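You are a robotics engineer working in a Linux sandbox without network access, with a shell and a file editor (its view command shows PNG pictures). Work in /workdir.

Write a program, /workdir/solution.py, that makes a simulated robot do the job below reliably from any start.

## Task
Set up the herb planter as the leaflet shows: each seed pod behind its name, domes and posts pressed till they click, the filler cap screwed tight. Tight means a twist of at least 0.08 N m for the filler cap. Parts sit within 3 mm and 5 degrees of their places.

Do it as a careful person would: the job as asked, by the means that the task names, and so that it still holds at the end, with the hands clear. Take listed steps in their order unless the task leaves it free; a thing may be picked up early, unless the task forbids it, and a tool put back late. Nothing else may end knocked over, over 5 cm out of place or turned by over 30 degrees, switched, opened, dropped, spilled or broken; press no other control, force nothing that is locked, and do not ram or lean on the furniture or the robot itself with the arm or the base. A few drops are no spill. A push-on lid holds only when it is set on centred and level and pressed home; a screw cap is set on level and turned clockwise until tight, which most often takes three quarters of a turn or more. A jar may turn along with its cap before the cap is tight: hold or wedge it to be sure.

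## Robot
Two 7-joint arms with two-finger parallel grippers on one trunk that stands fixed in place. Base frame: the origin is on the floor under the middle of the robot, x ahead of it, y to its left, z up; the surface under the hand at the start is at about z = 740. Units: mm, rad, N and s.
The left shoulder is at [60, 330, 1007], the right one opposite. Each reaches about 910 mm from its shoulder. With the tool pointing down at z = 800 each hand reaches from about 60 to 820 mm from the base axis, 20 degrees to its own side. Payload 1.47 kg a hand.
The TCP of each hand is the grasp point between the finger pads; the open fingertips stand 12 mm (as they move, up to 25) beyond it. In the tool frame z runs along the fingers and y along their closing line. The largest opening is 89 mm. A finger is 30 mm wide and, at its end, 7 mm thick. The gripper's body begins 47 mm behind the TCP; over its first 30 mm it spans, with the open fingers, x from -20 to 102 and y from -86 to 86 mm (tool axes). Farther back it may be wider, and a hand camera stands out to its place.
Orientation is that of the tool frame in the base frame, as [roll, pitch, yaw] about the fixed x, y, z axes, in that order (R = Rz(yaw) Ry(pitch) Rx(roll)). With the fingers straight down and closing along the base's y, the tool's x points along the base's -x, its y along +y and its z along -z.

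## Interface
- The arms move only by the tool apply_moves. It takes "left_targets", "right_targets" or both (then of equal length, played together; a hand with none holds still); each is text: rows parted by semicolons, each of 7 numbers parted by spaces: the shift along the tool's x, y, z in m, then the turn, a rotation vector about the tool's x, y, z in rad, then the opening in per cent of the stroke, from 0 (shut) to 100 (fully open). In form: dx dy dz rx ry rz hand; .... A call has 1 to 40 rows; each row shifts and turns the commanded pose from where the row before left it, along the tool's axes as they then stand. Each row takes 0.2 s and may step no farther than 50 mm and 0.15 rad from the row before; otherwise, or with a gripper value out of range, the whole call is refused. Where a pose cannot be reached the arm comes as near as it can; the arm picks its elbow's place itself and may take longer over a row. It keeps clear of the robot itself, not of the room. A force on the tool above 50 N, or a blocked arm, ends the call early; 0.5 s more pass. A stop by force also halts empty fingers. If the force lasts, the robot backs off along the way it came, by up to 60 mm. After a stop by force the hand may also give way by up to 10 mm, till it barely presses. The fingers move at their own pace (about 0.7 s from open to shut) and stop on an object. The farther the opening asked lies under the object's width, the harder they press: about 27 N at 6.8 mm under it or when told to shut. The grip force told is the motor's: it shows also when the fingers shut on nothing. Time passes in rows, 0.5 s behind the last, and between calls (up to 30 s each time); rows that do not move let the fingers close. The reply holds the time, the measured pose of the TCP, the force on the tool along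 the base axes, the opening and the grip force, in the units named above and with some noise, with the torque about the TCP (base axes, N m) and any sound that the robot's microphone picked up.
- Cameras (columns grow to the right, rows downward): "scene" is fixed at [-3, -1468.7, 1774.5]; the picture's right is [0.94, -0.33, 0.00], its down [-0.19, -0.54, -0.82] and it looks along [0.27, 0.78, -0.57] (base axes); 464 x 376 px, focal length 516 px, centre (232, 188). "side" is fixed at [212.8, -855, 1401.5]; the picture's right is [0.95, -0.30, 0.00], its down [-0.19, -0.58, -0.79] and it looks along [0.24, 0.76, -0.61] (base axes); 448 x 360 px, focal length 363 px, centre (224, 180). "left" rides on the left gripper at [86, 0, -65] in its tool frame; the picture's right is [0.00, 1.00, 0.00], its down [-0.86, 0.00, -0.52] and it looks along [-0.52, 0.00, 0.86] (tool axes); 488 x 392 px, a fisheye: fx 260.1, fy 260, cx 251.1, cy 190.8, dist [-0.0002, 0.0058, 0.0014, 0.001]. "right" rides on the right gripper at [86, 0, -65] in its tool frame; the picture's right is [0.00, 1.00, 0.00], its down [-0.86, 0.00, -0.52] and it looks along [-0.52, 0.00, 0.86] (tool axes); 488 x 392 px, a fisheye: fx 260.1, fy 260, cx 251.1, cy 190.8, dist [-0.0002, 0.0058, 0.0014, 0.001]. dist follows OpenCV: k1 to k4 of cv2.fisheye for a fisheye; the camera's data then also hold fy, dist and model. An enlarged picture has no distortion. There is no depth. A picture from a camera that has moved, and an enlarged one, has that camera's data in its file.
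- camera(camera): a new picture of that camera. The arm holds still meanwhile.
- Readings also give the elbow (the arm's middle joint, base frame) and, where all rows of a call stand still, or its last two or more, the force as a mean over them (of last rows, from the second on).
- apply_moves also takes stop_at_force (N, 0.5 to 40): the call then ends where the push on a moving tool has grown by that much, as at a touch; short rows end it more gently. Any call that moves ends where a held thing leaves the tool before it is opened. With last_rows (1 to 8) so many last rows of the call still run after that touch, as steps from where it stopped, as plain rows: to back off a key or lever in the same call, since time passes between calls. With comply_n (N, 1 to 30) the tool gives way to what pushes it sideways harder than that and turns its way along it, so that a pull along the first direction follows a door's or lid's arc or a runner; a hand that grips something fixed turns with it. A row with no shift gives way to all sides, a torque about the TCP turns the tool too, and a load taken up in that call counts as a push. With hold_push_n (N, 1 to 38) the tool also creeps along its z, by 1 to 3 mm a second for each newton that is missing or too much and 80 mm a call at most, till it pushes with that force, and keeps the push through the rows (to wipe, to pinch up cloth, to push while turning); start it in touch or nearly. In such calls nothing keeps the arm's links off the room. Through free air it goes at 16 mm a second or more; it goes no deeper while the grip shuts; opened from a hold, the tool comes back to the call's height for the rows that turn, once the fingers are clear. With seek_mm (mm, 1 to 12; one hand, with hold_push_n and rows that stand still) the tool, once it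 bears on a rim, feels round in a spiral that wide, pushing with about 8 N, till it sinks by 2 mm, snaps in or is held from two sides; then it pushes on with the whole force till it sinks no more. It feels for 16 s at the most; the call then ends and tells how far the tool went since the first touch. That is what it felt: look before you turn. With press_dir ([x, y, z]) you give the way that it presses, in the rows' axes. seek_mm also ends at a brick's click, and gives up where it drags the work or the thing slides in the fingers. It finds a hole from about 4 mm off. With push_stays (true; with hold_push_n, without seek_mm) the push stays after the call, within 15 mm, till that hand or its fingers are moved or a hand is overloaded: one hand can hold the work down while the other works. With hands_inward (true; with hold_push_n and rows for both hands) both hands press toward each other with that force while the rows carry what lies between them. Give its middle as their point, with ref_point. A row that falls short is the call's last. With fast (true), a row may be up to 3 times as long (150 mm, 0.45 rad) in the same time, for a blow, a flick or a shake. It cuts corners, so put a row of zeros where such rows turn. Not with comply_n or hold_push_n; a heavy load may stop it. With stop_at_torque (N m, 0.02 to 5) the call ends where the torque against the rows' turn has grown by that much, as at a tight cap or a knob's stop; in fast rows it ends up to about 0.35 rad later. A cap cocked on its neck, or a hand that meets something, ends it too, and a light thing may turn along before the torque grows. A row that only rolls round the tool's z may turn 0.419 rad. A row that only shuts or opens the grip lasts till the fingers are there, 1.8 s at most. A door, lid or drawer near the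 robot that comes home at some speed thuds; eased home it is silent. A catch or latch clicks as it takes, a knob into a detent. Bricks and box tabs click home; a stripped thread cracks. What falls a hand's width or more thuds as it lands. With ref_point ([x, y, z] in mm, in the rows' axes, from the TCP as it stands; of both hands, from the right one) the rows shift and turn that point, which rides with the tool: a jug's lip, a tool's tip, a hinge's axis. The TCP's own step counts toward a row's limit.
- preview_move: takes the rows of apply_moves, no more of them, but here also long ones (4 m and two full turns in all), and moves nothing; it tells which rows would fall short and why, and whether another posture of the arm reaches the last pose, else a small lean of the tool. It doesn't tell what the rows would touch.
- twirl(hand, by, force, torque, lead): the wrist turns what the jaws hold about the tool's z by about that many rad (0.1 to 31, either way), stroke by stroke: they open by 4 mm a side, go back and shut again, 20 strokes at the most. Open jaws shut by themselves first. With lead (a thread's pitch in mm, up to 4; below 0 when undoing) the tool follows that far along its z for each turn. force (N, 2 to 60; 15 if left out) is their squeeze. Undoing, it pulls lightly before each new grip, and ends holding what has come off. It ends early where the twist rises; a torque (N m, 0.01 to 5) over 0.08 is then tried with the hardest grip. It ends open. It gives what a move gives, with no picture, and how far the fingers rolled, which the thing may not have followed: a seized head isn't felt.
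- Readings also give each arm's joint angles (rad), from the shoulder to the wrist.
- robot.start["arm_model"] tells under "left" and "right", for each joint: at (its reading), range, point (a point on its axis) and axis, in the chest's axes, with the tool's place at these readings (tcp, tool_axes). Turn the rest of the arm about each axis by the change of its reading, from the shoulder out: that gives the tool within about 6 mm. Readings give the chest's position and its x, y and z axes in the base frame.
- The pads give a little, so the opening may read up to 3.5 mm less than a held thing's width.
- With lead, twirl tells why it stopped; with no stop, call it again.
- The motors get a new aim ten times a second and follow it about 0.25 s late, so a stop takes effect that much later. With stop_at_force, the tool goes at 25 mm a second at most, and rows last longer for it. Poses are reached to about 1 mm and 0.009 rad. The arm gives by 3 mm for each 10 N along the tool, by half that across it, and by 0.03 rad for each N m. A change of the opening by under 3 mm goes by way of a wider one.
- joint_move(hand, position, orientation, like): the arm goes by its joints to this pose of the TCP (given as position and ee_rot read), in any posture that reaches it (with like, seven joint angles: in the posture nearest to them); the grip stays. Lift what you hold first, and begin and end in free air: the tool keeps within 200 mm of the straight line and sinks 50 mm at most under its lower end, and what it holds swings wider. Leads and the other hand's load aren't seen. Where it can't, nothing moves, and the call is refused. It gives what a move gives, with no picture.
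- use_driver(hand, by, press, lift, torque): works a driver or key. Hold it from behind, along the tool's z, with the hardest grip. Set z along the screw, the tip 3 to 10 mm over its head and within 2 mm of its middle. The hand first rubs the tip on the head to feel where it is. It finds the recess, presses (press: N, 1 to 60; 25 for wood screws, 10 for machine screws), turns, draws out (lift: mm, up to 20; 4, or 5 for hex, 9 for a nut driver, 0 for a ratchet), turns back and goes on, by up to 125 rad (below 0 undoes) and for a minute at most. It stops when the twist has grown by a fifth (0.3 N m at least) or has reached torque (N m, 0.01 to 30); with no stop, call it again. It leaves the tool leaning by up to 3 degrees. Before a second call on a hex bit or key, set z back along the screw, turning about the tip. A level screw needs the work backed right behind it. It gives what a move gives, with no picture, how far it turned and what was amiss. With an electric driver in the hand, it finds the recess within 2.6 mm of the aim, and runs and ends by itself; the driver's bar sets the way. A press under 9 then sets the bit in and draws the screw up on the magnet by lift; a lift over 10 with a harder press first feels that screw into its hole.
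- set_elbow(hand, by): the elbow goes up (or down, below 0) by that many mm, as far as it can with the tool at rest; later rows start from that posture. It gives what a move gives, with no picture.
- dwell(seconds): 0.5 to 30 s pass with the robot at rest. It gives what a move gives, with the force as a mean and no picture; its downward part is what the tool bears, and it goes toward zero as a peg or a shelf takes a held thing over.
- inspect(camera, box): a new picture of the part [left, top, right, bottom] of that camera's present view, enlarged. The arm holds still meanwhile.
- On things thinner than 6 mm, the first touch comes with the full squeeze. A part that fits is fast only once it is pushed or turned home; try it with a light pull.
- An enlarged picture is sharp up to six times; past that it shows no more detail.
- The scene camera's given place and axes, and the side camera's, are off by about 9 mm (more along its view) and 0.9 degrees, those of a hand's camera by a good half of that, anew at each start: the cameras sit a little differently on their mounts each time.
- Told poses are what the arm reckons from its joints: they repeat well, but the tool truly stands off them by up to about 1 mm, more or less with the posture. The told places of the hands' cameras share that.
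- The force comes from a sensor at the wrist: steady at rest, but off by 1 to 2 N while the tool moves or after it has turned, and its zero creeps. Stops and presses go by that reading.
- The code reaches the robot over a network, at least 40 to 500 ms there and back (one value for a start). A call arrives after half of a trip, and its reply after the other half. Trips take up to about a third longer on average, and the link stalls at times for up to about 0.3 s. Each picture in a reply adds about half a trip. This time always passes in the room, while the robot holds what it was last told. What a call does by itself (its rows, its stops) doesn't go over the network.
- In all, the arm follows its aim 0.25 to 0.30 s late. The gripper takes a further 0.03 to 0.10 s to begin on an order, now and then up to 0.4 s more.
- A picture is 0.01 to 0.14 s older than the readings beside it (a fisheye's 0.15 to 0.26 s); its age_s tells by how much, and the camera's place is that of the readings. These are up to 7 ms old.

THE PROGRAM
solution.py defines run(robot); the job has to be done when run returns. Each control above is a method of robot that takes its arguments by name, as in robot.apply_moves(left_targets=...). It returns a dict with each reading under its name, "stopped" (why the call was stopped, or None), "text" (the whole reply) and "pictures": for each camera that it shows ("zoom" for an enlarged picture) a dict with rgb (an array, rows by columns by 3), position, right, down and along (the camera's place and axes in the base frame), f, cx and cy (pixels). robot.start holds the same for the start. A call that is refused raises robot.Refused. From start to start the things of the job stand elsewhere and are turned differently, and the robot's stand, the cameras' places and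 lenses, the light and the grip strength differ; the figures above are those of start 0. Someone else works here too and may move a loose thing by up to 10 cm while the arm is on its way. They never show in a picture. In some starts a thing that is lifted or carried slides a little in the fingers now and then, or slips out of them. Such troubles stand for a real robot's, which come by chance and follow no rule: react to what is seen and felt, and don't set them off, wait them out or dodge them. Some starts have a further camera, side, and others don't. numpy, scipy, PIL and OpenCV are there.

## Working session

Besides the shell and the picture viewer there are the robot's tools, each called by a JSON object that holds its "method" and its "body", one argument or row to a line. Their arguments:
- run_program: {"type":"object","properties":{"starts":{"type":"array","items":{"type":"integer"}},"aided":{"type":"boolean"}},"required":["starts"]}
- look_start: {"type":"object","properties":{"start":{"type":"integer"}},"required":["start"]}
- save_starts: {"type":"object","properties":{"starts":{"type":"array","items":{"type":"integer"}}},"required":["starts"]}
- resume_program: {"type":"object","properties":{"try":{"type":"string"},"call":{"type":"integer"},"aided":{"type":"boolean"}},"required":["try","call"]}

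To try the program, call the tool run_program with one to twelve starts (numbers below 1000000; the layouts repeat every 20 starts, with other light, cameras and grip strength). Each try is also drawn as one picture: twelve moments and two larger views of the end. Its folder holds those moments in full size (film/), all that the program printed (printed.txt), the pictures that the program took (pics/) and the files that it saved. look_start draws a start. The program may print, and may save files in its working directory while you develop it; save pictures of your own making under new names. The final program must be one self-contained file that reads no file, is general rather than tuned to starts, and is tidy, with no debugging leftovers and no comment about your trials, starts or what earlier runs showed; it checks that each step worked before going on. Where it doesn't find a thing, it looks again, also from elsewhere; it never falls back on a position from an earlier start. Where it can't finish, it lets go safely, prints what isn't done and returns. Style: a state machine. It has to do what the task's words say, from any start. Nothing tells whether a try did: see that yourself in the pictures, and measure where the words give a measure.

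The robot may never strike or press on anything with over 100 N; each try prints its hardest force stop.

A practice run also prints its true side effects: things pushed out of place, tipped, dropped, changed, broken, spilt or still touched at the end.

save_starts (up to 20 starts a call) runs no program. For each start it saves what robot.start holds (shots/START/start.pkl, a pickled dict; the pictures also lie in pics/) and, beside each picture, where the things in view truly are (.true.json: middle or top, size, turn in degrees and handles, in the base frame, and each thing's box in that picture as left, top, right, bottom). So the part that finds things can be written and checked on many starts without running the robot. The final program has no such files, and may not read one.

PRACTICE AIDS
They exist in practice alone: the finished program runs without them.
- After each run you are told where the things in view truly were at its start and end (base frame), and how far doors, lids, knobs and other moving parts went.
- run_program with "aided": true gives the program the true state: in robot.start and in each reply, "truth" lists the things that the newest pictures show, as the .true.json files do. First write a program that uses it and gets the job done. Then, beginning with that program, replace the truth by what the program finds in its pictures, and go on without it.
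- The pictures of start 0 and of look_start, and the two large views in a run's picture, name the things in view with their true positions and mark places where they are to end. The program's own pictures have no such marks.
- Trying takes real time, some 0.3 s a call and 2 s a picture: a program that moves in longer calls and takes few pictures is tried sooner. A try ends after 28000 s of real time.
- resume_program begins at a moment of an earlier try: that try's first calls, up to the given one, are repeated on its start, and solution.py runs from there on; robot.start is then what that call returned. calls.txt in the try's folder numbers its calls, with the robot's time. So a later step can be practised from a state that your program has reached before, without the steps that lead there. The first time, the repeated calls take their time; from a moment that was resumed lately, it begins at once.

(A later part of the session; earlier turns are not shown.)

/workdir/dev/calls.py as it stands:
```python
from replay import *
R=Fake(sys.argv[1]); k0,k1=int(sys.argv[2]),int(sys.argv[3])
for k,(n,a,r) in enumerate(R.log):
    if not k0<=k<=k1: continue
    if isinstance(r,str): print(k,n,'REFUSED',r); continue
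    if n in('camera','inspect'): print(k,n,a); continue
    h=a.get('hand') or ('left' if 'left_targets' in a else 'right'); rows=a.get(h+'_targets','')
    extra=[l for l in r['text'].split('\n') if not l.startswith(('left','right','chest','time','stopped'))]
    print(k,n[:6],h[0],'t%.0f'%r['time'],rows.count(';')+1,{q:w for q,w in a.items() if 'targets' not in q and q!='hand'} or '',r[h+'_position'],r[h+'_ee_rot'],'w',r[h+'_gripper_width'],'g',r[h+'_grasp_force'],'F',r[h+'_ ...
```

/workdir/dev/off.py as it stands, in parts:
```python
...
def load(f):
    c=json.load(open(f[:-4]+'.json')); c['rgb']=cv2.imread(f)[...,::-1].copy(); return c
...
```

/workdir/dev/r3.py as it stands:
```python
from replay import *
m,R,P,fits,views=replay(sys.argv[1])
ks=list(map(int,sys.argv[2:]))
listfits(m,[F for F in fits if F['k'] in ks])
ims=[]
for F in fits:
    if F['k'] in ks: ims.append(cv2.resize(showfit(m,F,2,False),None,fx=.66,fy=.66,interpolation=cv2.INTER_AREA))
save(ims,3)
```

View /workdir/start0/pics/000_scene.png

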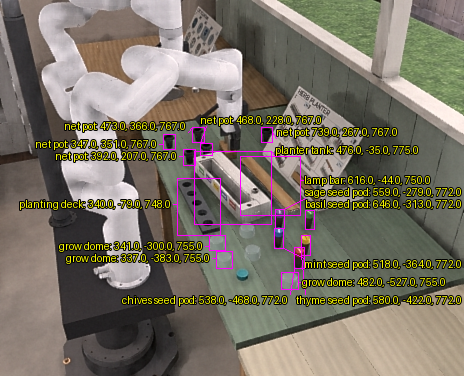

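View /workdir/runs/012_start0/film.png

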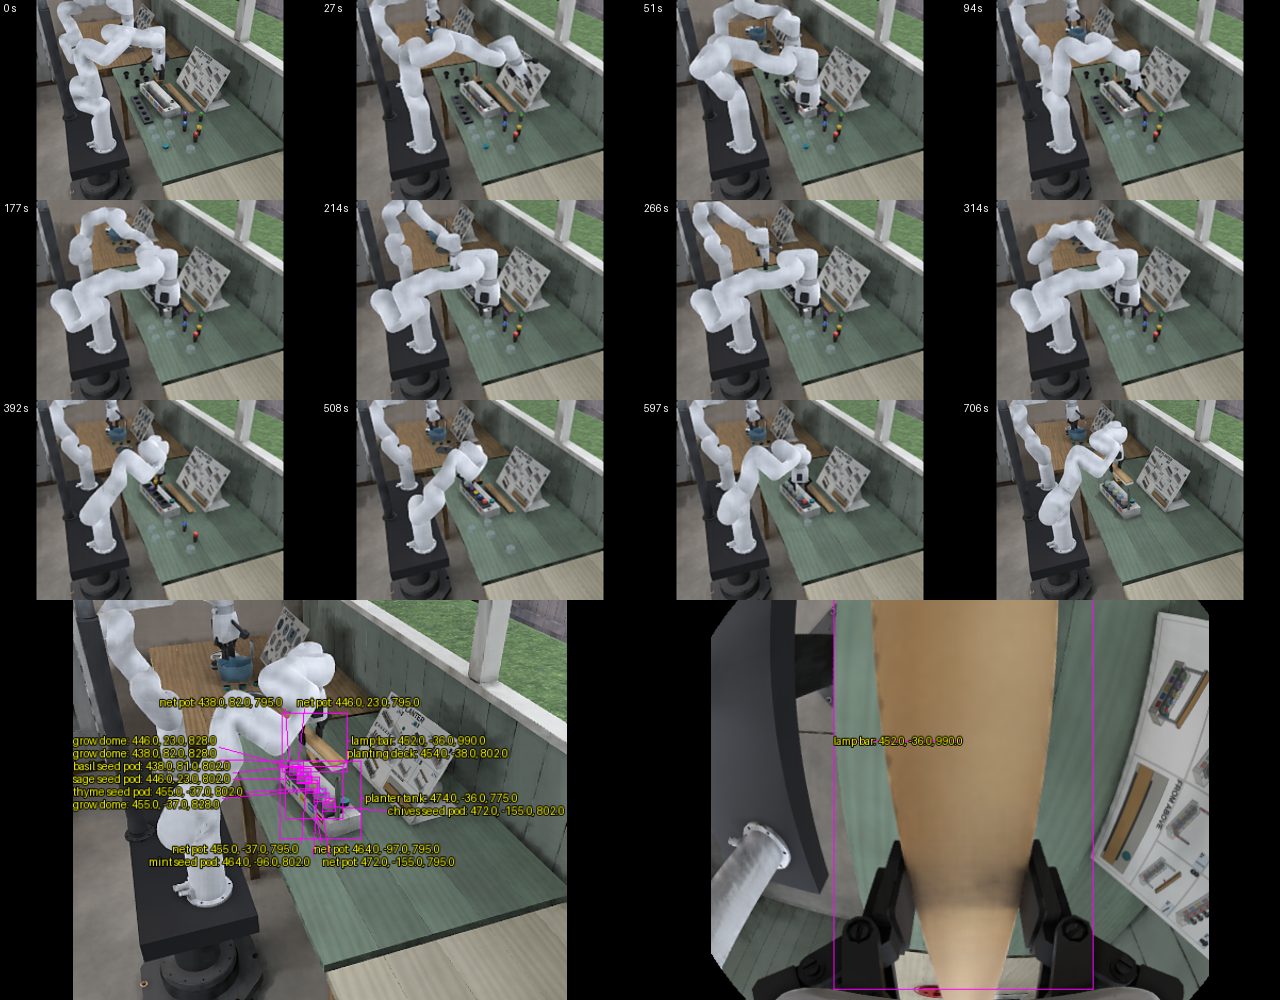

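```bash
cd /workdir; cat runs/012_start0/printed.txt | tail -20; ls runs/003_start0/pics runs/002_start1/pics runs/004_start0/pics | head -80; cat dev/tools.py; cat shots/0/pics/000_scene.true.json | head -c 3000
```

```text
check mint pod 1.0 [ 0.1 -0.   0.4]
lower False 4.9 [ 0.3  0.  -0.3]
check chives pod 1.0 [ 0.1 -0.1 -0.2]
--- live
press False -2.2 [-3.1 -7.  13.8] heard: snap
check dome 0.68 [ 0.   0.2 -3.6]
press False -2.5 [-3.5 -5.5 17. ] heard: snap
check dome 0.72 [-0.1  0.3 -3.4]
press False -2.4 [-2.2 -3.9 15.2] heard: snap
check dome 0.71 [-0.1  0.3 -3.4]
press False -2.6 [-4.6 -4.3 16.8] heard: snap
check dome 0.79 [ 0.1  0.1 -3.5]
press False -2.5 [-5.2 -3.8 17.4] heard: snap
check dome 0.66 [-0.   0.2 -3.6]
press False -4.2 [-4.1  4.9  8.7] heard: snap
check post 0.76 [-0.  -0.1 -2.8]
press False -3.6 [-6.6  3.6 15.5] heard: snap
check post 0.86 [-0.2 -0.1 -2.9]
align (lamp bar): the tank is not where it was
real time 427 cpu 43 calls 312
runs/002_start1/pics:
000_left.json
000_left.png
000_right.json
000_right.png
000_scene.json
000_scene.png
000_side.json
000_side.png

runs/003_start0/pics:
000_left.json
000_left.png
000_right.json
000_right.png
000_scene.json
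000_scene.png
000_side.json
000_side.png
003_right.json
003_right.png
004_zoom.json
004_zoom.png
006_zoom.json
006_zoom.png
007_zoom.json
007_zoom.png

runs/004_start0/pics:
000_left.json
000_left.png
000_right.json
000_right.png
000_scene.json
000_scene.png
000_side.json
000_side.png
003_right.json
003_right.png
004_zoom.json
004_zoom.png
007_right.json
007_right.png
008_zoom.json
008_zoom.png
010_right.json
010_right.png
011_zoom.json
011_zoom.png
014_right.json
014_right.png
015_zoom.json
015_zoom.png
017_right.json
017_right.png
018_zoom.json
018_zoom.png
021_right.json
021_right.png
022_zoom.json
022_zoom.png
024_right.json
024_right.png
025_zoom.json
025_zoom.png
028_right.json
028_right.png
029_zoom.json
029_zoom.png
031_right.json
031_right.png
032_zoom.json
032_zoom.png
035_right.json
035_right.png
036_zoom.json
036_zoom.png
040_left.json
040_left.png
041_zoom.json
import sys, pickle, json, glob, importlib, numpy as np, cv2
src=''.join(open(f).read() for f in sorted(glob.glob('/workdir/dev/src/*.py')))
open('/workdir/dev/main.py','w').write(src)
sys.path.insert(0,'/workdir/dev')
from main import *
import main
np.set_printoptions(suppress=True,linewidth=200,precision=2)
def toolpose(r,h):
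    T=np.eye(4);T[:3,:3]=Rotation.from_euler('xyz',r[h+'_ee_rot']).as_matrix();T[:3,3]=r[h+'_position'];return T
def campose(c):
    T=np.eye(4);T[:3,:3]=Rotation.from_matrix(np.array([c['right'],c['down'],c['along']]).T).as_matrix();T[:3,3]=c['position'];return T
def tabcol(v):
    g=np.stack(np.meshgrid(np.arange(300,700,12.),np.arange(-550,450,12.),[740.]),-1).reshape(-1,3)
    g=g[v.sees(g)]; c=v.sample(v.rgb,v.pixels(g)[None])[0]
    green=c[:,1]/(c[:,0]+c[:,2]+10); lo,hi=np.percentile(green,[50,90])
    return np.median(c[(green>=lo)&(green<=hi)],0)
def draw(v,items,scale=2,img=None):
    im=cv2.resize(v.lens['rgb'],None,fx=scale,fy=scale,interpolation=cv2.INTER_CUBIC) if img is None else img
    for shape,pose,label in items:
        e=shape.edges(place(inverse(pose),v.eye),3/v.focal[0]); px=v.pixels(place(pose,e[0]))
        for p in px[v.contains(px)]: cv2.circle(im,tuple(np.int32((p+.5)*scale*4-2)),2,(255,0,255),-1,cv2.LINE_AA,2)
        c=(v.pixels(pose[:3,3])*scale).astype(int); cv2.putText(im,label,tuple(c),0,.45,(255,255,0),1,cv2.LINE_AA)
    return im
def save(ims,cols,f='/workdir/dev/v.png'):
    H=max(i.shape[0] for i in ims);W=max(i.shape[1] for i in ims)
    ims=[np.pad(i,((0,H-i.shape[0]),(0,W-i.shape[1]),(0,0))) for i in ims]; ims+=[ims[0]*0]*(-len(ims)%cols)
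    cv2.imwrite(f,np.vstack([np.hstack(ims[r:r+cols]) for r in range(0,len(ims),cols)])[...,::-1])
{"time_s": 0.0, "things": [{"name": "planter tank", "centre": [476.0, -35.0, 775.0], "size": [372.0, 110.0, 70.0], "yaw": -81.0, "tilt": 0, "foot_top_z": [740.0, 810.0], "box": [194, 151, 271, 224]}, {"name": "planting deck", "centre": [340.0, -79.0, 748.0], "size": [308.0, 58.0, 16.0], "yaw": -89.0, "tilt": 0, "foot_top_z": [740.0, 756.0], "box": [177, 178, 220, 235]}, {"name": "net pot", "centre": [347.0, 351.0, 767.0], "size": [47.0, 45.0, 54.0], "yaw": -176.0, "tilt": 0, "foot_top_z": [740.0, 793.0], "box": [163, 134, 175, 149]}, {"name": "basil seed pod", "centre": [646.0, -313.0, 772.0], "size": [27.0, 27.0, 63.0], "yaw": -74.0, "tilt": 0, "foot_top_z": [740.0, 803.0], "box": [305, 210, 314, 229]}, {"name": "net pot", "centre": [473.0, 366.0, 767.0], "size": [47.0, 45.0, 54.0], "yaw": -14.0, "tilt": 0, "foot_top_z": [740.0, 793.0], "box": [192, 127, 204, 142]}, {"name": "sage seed pod", "centre": [559.0, -279.0, 772.0], "size": [27.0, 27.0, 63.0], "yaw": -101.0, "tilt": 0, "foot_top_z": [740.0, 803.0], "box": [275, 209, 284, 228]}, {"name": "net pot", "centre": [392.0, 207.0, 767.0], "size": [47.0, 45.0, 54.0], "yaw": 179.0, "tilt": 0, "foot_top_z": [740.0, 793.0], "box": [183, 149, 195, 165]}, {"name": "thyme seed pod", "centre": [580.0, -422.0, 772.0], "size": [27.0, 27.0, 63.0], "yaw": -99.0, "tilt": 0, "foot_top_z": [740.0, 803.0], "box": [301, 235, 310, 255]}, {"name": "net pot", "centre": [739.0, 267.0, 767.0], "size": [47.0, 45.0, 54.0], "yaw": 35.0, "tilt": 0, "foot_top_z": [740.0, 793.0], "box": [261, 127, 272, 142]}, {"name": "mint seed pod", "centre": [518.0, -364.0, 772.0], "size": [27.0, 27.0, 63.0], "yaw": -112.0, "tilt": 0, "foot_top_z": [740.0, 803.0],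 "box": [274, 228, 283, 248]}, {"name": "net pot", "centre": [468.0, 228.0, 767.0], "size": [47.0, 45.0, 54.0], "yaw": -25.0, "tilt": 0, "foot_top_z": [740.0, 793.0], "box": [200, 143, 212, 155]}, {"name": "chives seed pod", "centre": [538.0, -468.0, 772.0], "size": [27.0, 27.0, 63.0], "yaw": -92.0, "tilt": 0, "foot_top_z": [740.0, 803.0], "box": [294, 247, 304, 268]}, {"name": "lamp bar", "centre": [616.0, -44.0, 750.0], "size": [372.0, 48.0, 20.0], "yaw": -84.0, "tilt": 0, "foot_top_z": [740.0, 760.0], "box": [240, 156, 300, 215]}, {"name": "grow dome", "centre": [341.0, -300.0, 755.0], "size": [47.0, 47.0, 31.0], "yaw": -100.0, "tilt": 0, "foot_top_z": [740.0, 771.0], "box": [209, 235, 225, 250]}, {"name": "grow dome", "centre": [337.0, -383.0, 755.0], "size": [47.0, 47.0, 31.0], "yaw": -96.0, "tilt": 0, "foot_top_z": [740.0, 771.0], "box": [216, 251, 232, 268]}, {"name": "grow dome", "centre": [482.0, -527.0, 755.0], "size": [47.0, 47.0, 31.0], "yaw": -74.0, "tilt": 0, "foot_top_z": [740.0, 771.0], "box": [281, 272, 298, 289]}]}
```

View /workdir/runs/003_start0/pics/004_zoom.png

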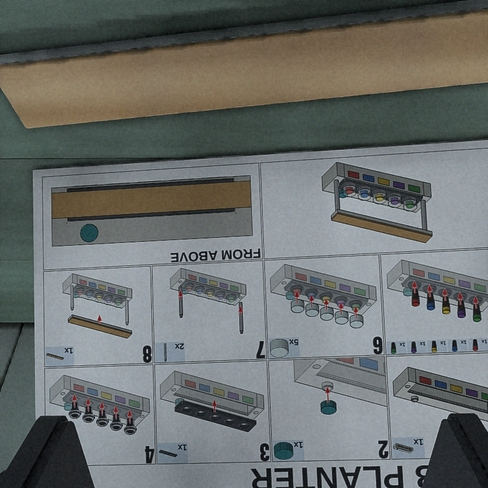

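```bash
cd /workdir/dev; python calls.py 012 280 312; python - <<'E'
import pickle
L=pickle.load(open('/workdir/runs/012_start0/log.pkl','rb'))
print(L[-2][2]['text']); print(L[-2][2].keys()); print(L[-1][2].keys()); print(L[-1][2]['text']); print(L[0][2].keys())
E
```

```text
280 camera {'camera': 'left'}
281 apply_ l t643 17  [476.9, -207.3, 988.4] [-3.138, -0.156, -0.899] w 15.9 g 26.7 F [0.2, 0.3, 0.2] Tz 0.0  
282 camera {'camera': 'left'}
283 apply_ l t645 4  [476.8, -207.2, 962.8] [-3.138, -0.155, -0.908] w 15.9 g 26.9 F [0.4, -0.3, 0.0] Tz 0.0  
284 apply_ l t651 27 {'stop_at_force': 25} [476.7, -207.6, 930.1] [-3.14, -0.152, -0.908] w 15.9 g 27.0 F [-4.1, 4.9, 8.7] Tz -0.01  ['heard: snap']
285 apply_ l t653 2  [476.6, -207.5, 930.1] [-3.14, -0.152, -0.908] w 25.5 g 0.3 F [0.4, -0.1, 0.2] Tz 0.0  
286 apply_ l t655 6  [477.1, -208.2, 979.7] [-3.14, -0.152, -0.908] w 25.5 g 0.0 F [0.1, 0.6, -0.1] Tz -0.02  
287 camera {'camera': 'left'}
288 apply_ l t660 17  [557.4, 256.1, 955.2] [-3.141, 0.003, -0.606] w 29.6 g 0.1 F [0.0, -0.3, -0.2] Tz 0.0  
289 camera {'camera': 'left'}
290 apply_ l t662 3  [557.7, 255.9, 915.4] [-3.141, 0.003, -0.606] w 29.6 g 0.1 F [0.0, -0.1, -0.1] Tz 0.0  
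291 apply_ l t664 5 {'stop_at_force': 5} [558.0, 255.0, 900.2] [-3.141, 0.003, -0.606] w 29.6 g 0.1 F [-0.2, 0.1, 0.2] Tz -0.01  
292 apply_ l t666 2  [558.0, 255.0, 900.4] [3.141, 0.003, -0.615] w 15.9 g 27.3 F [-0.3, -0.1, 0.6] Tz 0.0  
293 apply_ l t668 7  [557.8, 255.0, 945.2] [3.141, 0.003, -0.615] w 15.9 g 26.6 F [0.0, 0.1, 0.0] Tz 0.0  
294 camera {'camera': 'left'}
295 apply_ l t672 12  [428.4, 131.6, 983.8] [3.142, 0.002, -1.166] w 15.9 g 27.3 F [0.1, 0.0, -0.2] Tz 0.0  
296 camera {'camera': 'left'}
297 apply_ l t674 4  [428.9, 131.4, 958.8] [3.142, 0.0, -1.175] w 15.9 g 26.7 F [0.3, -0.1, -0.1] Tz 0.01  
298 apply_ l t680 27 {'stop_at_force': 25} [428.8, 131.4, 927.3] [3.14, 0.002, -1.175] w 15.9 g 27.0 F [-6.6, 3.6, 15.5] Tz -0.02  ['heard: snap']
299 apply_ l t682 2  [428.6, 131.5, 927.3] [3.142, 0.002, -1.175] w 25.5 g 0.0 F [0.0, -0.2, -0.1] Tz -0.01  
300 apply_ l t684 6  [428.4, 131.5, 975.1] [3.142, 0.002, -1.175] w 25.5 g 0.2 F [-0.2, -0.3, -0.3] Tz -0.01  
301 camera {'camera': 'left'}
302 apply_ l t689 15  [329.1, 580.4, 1079.9] [-3.142, -0.004, -0.937] w 25.5 g 0.0 F [-0.4, 0.2, -0.2] Tz 0.01  
303 apply_ r t694 22  [616.1, -44.9, 821.1] [-3.14, 0.0, 1.672] w 62.5 g 0.1 F [-0.2, -0.1, -0.3] Tz 0.0  
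304 camera {'camera': 'right'}
305 apply_ r t696 3  [616.3, -46.5, 786.4] [-3.14, 0.0, 1.672] w 62.5 g 0.1 F [-0.2, -0.3, -0.2] Tz 0.0  
306 apply_ r t698 7 {'stop_at_force': 5} [616.4, -46.4, 765.9] [-3.14, 0.0, 1.672] w 62.5 g 0.1 F [0.0, 0.2, 0.0] Tz 0.0  
307 apply_ r t700 2  [616.5, -46.4, 766.1] [-3.138, 0.0, 1.672] w 48.1 g 26.8 F [0.2, 0.5, 0.0] Tz -0.02  
308 apply_ r t702 5  [616.6, -46.2, 791.5] [-3.14, 0.002, 1.672] w 48.1 g 26.8 F [0.1, 0.3, -2.1] Tz 0.0  
309 camera {'camera': 'right'}
310 apply_ r t706 12  [452.0, -38.7, 1005.9] [-3.136, 0.004, 1.712] w 48.1 g 27.1 F [-0.1, 0.2, -2.0] Tz -0.01  
311 camera {'camera': 'right'}
time: 705.5
left_position: [329.2, 579.4, 1080.1]
left_ee_rot: [-3.142, -0.004, -0.937]
left_ft_force: [-0.3, -0.2, -0.2]
left_mean force: [-0.2, -0.08, -0.21]
left_wrist_torque: [0.03, -0.03, 0.01]
left_gripper_width: 25.5
left_grasp_force: 0.0
left_joint angles: [0.079, -0.497, -0.635, 2.08, -0.284, 1.477, -1.407]
left_elbow: [-40.0, 368.9, 1284.9]
right_position: [452.0, -38.7, 1005.9]
right_ee_rot: [-3.136, 0.004, 1.712]
right_ft_force: [-0.1, 0.2, -2.0]
right_mean force: [-0.73, 0.15, -1.95]
right_wrist_torque: [-0.04, -0.01, -0.01]
right_gripper_width: 48.1
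right_grasp_force: 27.1
right_joint angles: [2.435, -0.515, -1.532, 1.847, -0.527, 1.354, -0.677]
right_elbow: [202.0, -382.8, 1262.9]
right joints allow a turn about the tool's z of: [4.014, -2.793]
chest position: [0.1, -0.0, 1007.0]
chest axes: [[1.0, 0.0, 0.0], [0.0, 1.0, 0.0], [0.0, 0.0, 1.0]]
dict_keys(['stopped', 'text', 'time', 'left_position', 'left_ee_rot', 'left_ft_force', 'left_mean force', 'left_wrist_torque', 'left_gripper_width', 'left_grasp_force', 'left_joint angles', 'left_elbow', 'right_position', 'right_ee_rot', 'right_ft_force', 'right_mean force', 'right_wrist_torque', 'right_gripper_width', 'right_grasp_force', 'right_joint angles', 'right_elbow', "right joints allow a turn about the tool's z of", 'chest position', 'chest axes', 'pictures'])
dict_keys(['stopped', 'text', 'taken', 'pictures'])
taken
dict_keys(['stopped', 'text', 'time', 'left_position', 'left_ee_rot', 'left_ft_force', 'left_wrist_torque', 'left_gripper_width', 'left_grasp_force', 'left_joint angles', 'left_elbow', 'right_position', 'right_ee_rot', 'right_ft_force', 'right_wrist_torque', 'right_gripper_width', 'right_grasp_force', 'right_joint angles', 'right_elbow', 'chest position', 'chest axes', 'pictures', 'arm_model'])
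```

```bash
cd /workdir/runs; for d in 007*; do echo $d $(stat -c '%y' $d/pics/000_scene.png $d/log.pkl $d/film.png | cut -c12-19) $(tail -1 $d/printed.txt); done; cd ../dev; python calls.py 011 28 62 | cut -c1-230; python r3.py 011 $(seq 36 60)
```

```text
007_start0 00:00:00 06:45:21 00:00:00 real time 74 cpu 4 calls 34
007_start14 00:00:00 06:45:14 00:00:00 real time 68 cpu 5 calls 34
007_start18 00:00:00 06:45:44 00:00:00 real time 69 cpu 5 calls 34
007_start4 00:00:00 06:45:50 00:00:00 real time 75 cpu 5 calls 34
007_start5 00:00:00 06:45:25 00:00:00 real time 78 cpu 5 calls 35
007_start9 00:00:00 06:45:22 00:00:00 real time 76 cpu 5 calls 34
28 camera {'camera': 'left'}
29 apply_ l t80 10  [330.2, 580.1, 1080.6] [3.14, -0.003, -0.941] w 88.8 g 0.0 F [-2.3, 1.6, -1.9] Tz -0.02  
30 apply_ r t83 11  [366.9, -453.3, 821.6] [-3.14, 0.002, -0.262] w 48.1 g 0.1 F [0.2, 0.4, 1.5] Tz -0.02  
31 camera {'camera': 'right'}
32 apply_ r t84 3  [366.2, -453.2, 782.7] [-3.14, 0.002, -0.26] w 48.1 g 0.1 F [0.6, 0.5, 1.7] Tz -0.03  
33 apply_ r t87 5 {'stop_at_force': 5} [368.0, -452.7, 766.9] [-3.14, 0.0, -0.26] w 48.1 g 0.0 F [0.1, 0.1, 0.2] Tz 0.0  
34 apply_ r t88 2  [367.9, -452.8, 766.9] [-3.14, 0.0, -0.26] w 33.7 g 26.7 F [0.1, -0.1, -0.1] Tz -0.01  
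35 apply_ r t90 5  [367.6, -453.7, 791.6] [-3.14, 0.0, -0.262] w 33.7 g 26.6 F [-0.3, 0.1, -0.4] Tz 0.0  
36 camera {'camera': 'right'}
37 apply_ r t94 13  [526.5, -143.2, 864.9] [-3.136, -0.002, 0.421] w 33.7 g 26.9 F [0.0, -0.1, -0.2] Tz 0.01  
38 camera {'camera': 'right'}
39 apply_ r t96 4  [525.2, -143.9, 840.6] [-3.141, -0.004, 0.421] w 33.7 g 27.0 F [0.2, 0.1, 0.1] Tz 0.0  
40 apply_ r t99 11 {'stop_at_force': 4} [525.1, -144.1, 833.0] [-3.141, -0.004, 0.421] w 33.7 g 26.8 F [-0.3, -0.5, 0.2] Tz 0.03 stopped in row 8 (right hand): the force on the tool changed by as much as  
41 twirl r t149 1 {'by': 20, 'force': 15, 'torque': 0.13, 'lead': 2.5} [524.0, -144.2, 827.2] [-3.14, -0.005, -1.86] w 50.0 g 0.0 F [0.2, -0.1, -0.6] Tz 0.0 the twist at the wrist rose to the torque asked for ['fingers rolled: 12.
42 apply_ r t151 2  [524.0, -144.3, 827.2] [-3.138, -0.005, -1.86] w 44.0 g 0.1 F [0.2, -0.2, -0.6] Tz 0.0  
43 apply_ r t153 6  [524.0, -144.7, 882.4] [-3.138, -0.005, -1.86] w 44.0 g 0.1 F [0.2, -0.1, -0.4] Tz 0.01  
44 camera {'camera': 'right'}
45 apply_ r t159 22  [329.2, -579.8, 1080.4] [3.142, -0.004, 0.942] w 44.0 g 0.0 F [0.0, -0.2, 0.0] Tz 0.0  
46 apply_ l t163 19  [339.4, -80.5, 825.8] [3.14, 0.0, -1.549] w 72.2 g 0.0 F [-1.7, 1.3, -1.7] Tz -0.01  
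47 camera {'camera': 'left'}
48 apply_ l t165 3  [339.4, -78.8, 782.3] [3.14, 0.0, -1.549] w 72.2 g 0.1 F [-1.6, 1.5, -0.9] Tz -0.01  
49 apply_ l t166 2  [339.4, -78.8, 782.5] [3.14, 0.0, -1.549] w 72.2 g 0.0 F [-1.6, 1.4, -1.1] Tz -0.02  
50 apply_ l t168 2  [339.2, -78.9, 781.2] [3.14, 0.0, -1.549] w 72.2 g 0.0 F [-1.8, 1.3, -1.1] Tz -0.02  
51 apply_ l t170 5 {'stop_at_force': 5} [338.8, -78.9, 769.0] [3.14, 0.0, -1.549] w 72.2 g 0.1 F [0.4, 0.3, 0.3] Tz 0.0  
52 apply_ l t172 2  [338.8, -78.9, 769.2] [3.14, 0.0, -1.549] w 58.1 g 27.5 F [0.0, -0.5, -0.3] Tz 0.0  
53 apply_ l t173 5  [338.6, -78.1, 794.0] [3.14, 0.0, -1.549] w 58.1 g 27.3 F [0.1, 0.0, -1.2] Tz 0.0  
54 camera {'camera': 'left'}
55 apply_ l t177 10  [452.8, -39.2, 858.0] [-3.14, -0.002, -1.415] w 58.1 g 27.1 F [-0.1, 0.0, -1.0] Tz 0.0  
56 camera {'camera': 'left'}
57 apply_ l t179 4  [451.8, -39.0, 832.9] [-3.141, -0.002, -1.424] w 58.1 g 26.8 F [-0.3, 0.1, -0.8] Tz 0.0  
58 apply_ l t181 5 {'stop_at_force': 5} [452.6, -39.4, 822.9] [-3.141, -0.002, -1.424] w 58.1 g 27.0 F [0.1, 0.5, 1.0] Tz -0.04  
59 apply_ l t182 2  [451.9, -39.2, 821.0] [-3.141, -0.004, -1.424] w 68.5 g 0.0 F [0.3, 0.1, -0.6] Tz 0.0  
60 apply_ l t184 6  [452.2, -38.7, 876.9] [-3.141, -0.004, -1.424] w 68.5 g 0.0 F [0.2, 0.0, -0.2] Tz 0.01  
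61 camera {'camera': 'left'}
62 apply_ l t190 12  [467.2, 229.1, 852.6] [3.14, 0.001, -0.784] w 61.0 g 0.1 F [0.0, 0.3, -0.3] Tz 0.0  
cap on True 4.9 [-0.3 -0.5  0.2]
twirl -0.9 the twist at the wrist rose to the torque asked for ['time: 149.3', 'fingers rolled: 12.043', 'strokes: 6', 'stopped: the twist at the wrist rose to the torque asked for']
check filler cap 1.0 [-0.6 -0.1 -1.4]
lower False -0.3 [0.1 0.5 1. ]
check deck 0.86 [ 0.7 -0.1  0.1]
lower False 9.2 [ 0.1 -0.3  0. ]
check net pot 0.71 [ 0.  -0.  -0.4]
lower False 9.0 [ 0.1  0.  -0.3]
check net pot 0.81 [-0.3 -0.1 -0.7]
lower False 8.3 [ 0.   0.  -0.1]
check net pot 0.68 [0.6 0.5 0.3]
lower False 8.5 [ 0.2 -0.1  0.3]
check net pot 0.88 [-0.3 -0.2 -1. ]
lower False 8.7 [0.2 0.  0. ]
check net pot 0.77 [-0.   0.2 -0.5]
lower False 4.8 [ 0.  -0.2 -0.2]
check basil pod 1.0 [-0.  -0.1  2.3]
lower False 4.2 [0.  0.1 0.2]
check sage pod 1.0 [0.  0.  1.1]
lower False 4.0 [0.1 0.1 0. ]
check thyme pod 1.0 [ 0.2 -0.  -0.3]
lower False 4.7 [ 0.  -0.1 -0.1]
check mint pod 1.0 [ 0.1 -0.   0.4]
lower False 4.9 [ 0.3  0.  -0.3]
check chives pod 1.0 [ 0.1 -0.1 -0.2]
press False -2.2 [-3.1 -7.  13.8] ['heard: snap']
press (dome): no click
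0 k 36 measure_held CAP q 0.94 n 85 [-0.16 -0.06 -0.44 -0.  ] [0.56 0.23 0.6  0.01]
1 k 38 measure_held CAP q 0.91 n 84 [ 0.13  0.02 -0.13 -0.  ] [0.55 0.22 0.59 0.01]
2 k 38 follow_tank TANK q 0.92 n 154 [-1.16 -0.5   0.    0.42] [0.23 0.39 0.   0.34]
3 k 44 check CAP q 1.00 n 89 [-0.57 -0.09 -1.35] [0.25 0.49 0.78]
4 k 47 find DECK q 0.98 n 274 [-0.15  0.75  0.    0.19] [0.09 0.18 0.   0.26]
5 k 54 measure_held DECK q 0.79 n 284 [ 0.33  0.03 -0.19 -0.  ] [0.21 0.11 0.25 0.  ]
6 k 56 measure_held DECK q 0.95 n 284 [-0.01  0.02  0.06 -0.  ] [0.16 0.09 0.21 0.  ]
7 k 56 follow_tank TANK q 1.00 n 40 [-0.7  -0.12 -0.01 -0.05] [0.41 1.58 0.01 0.61]
```

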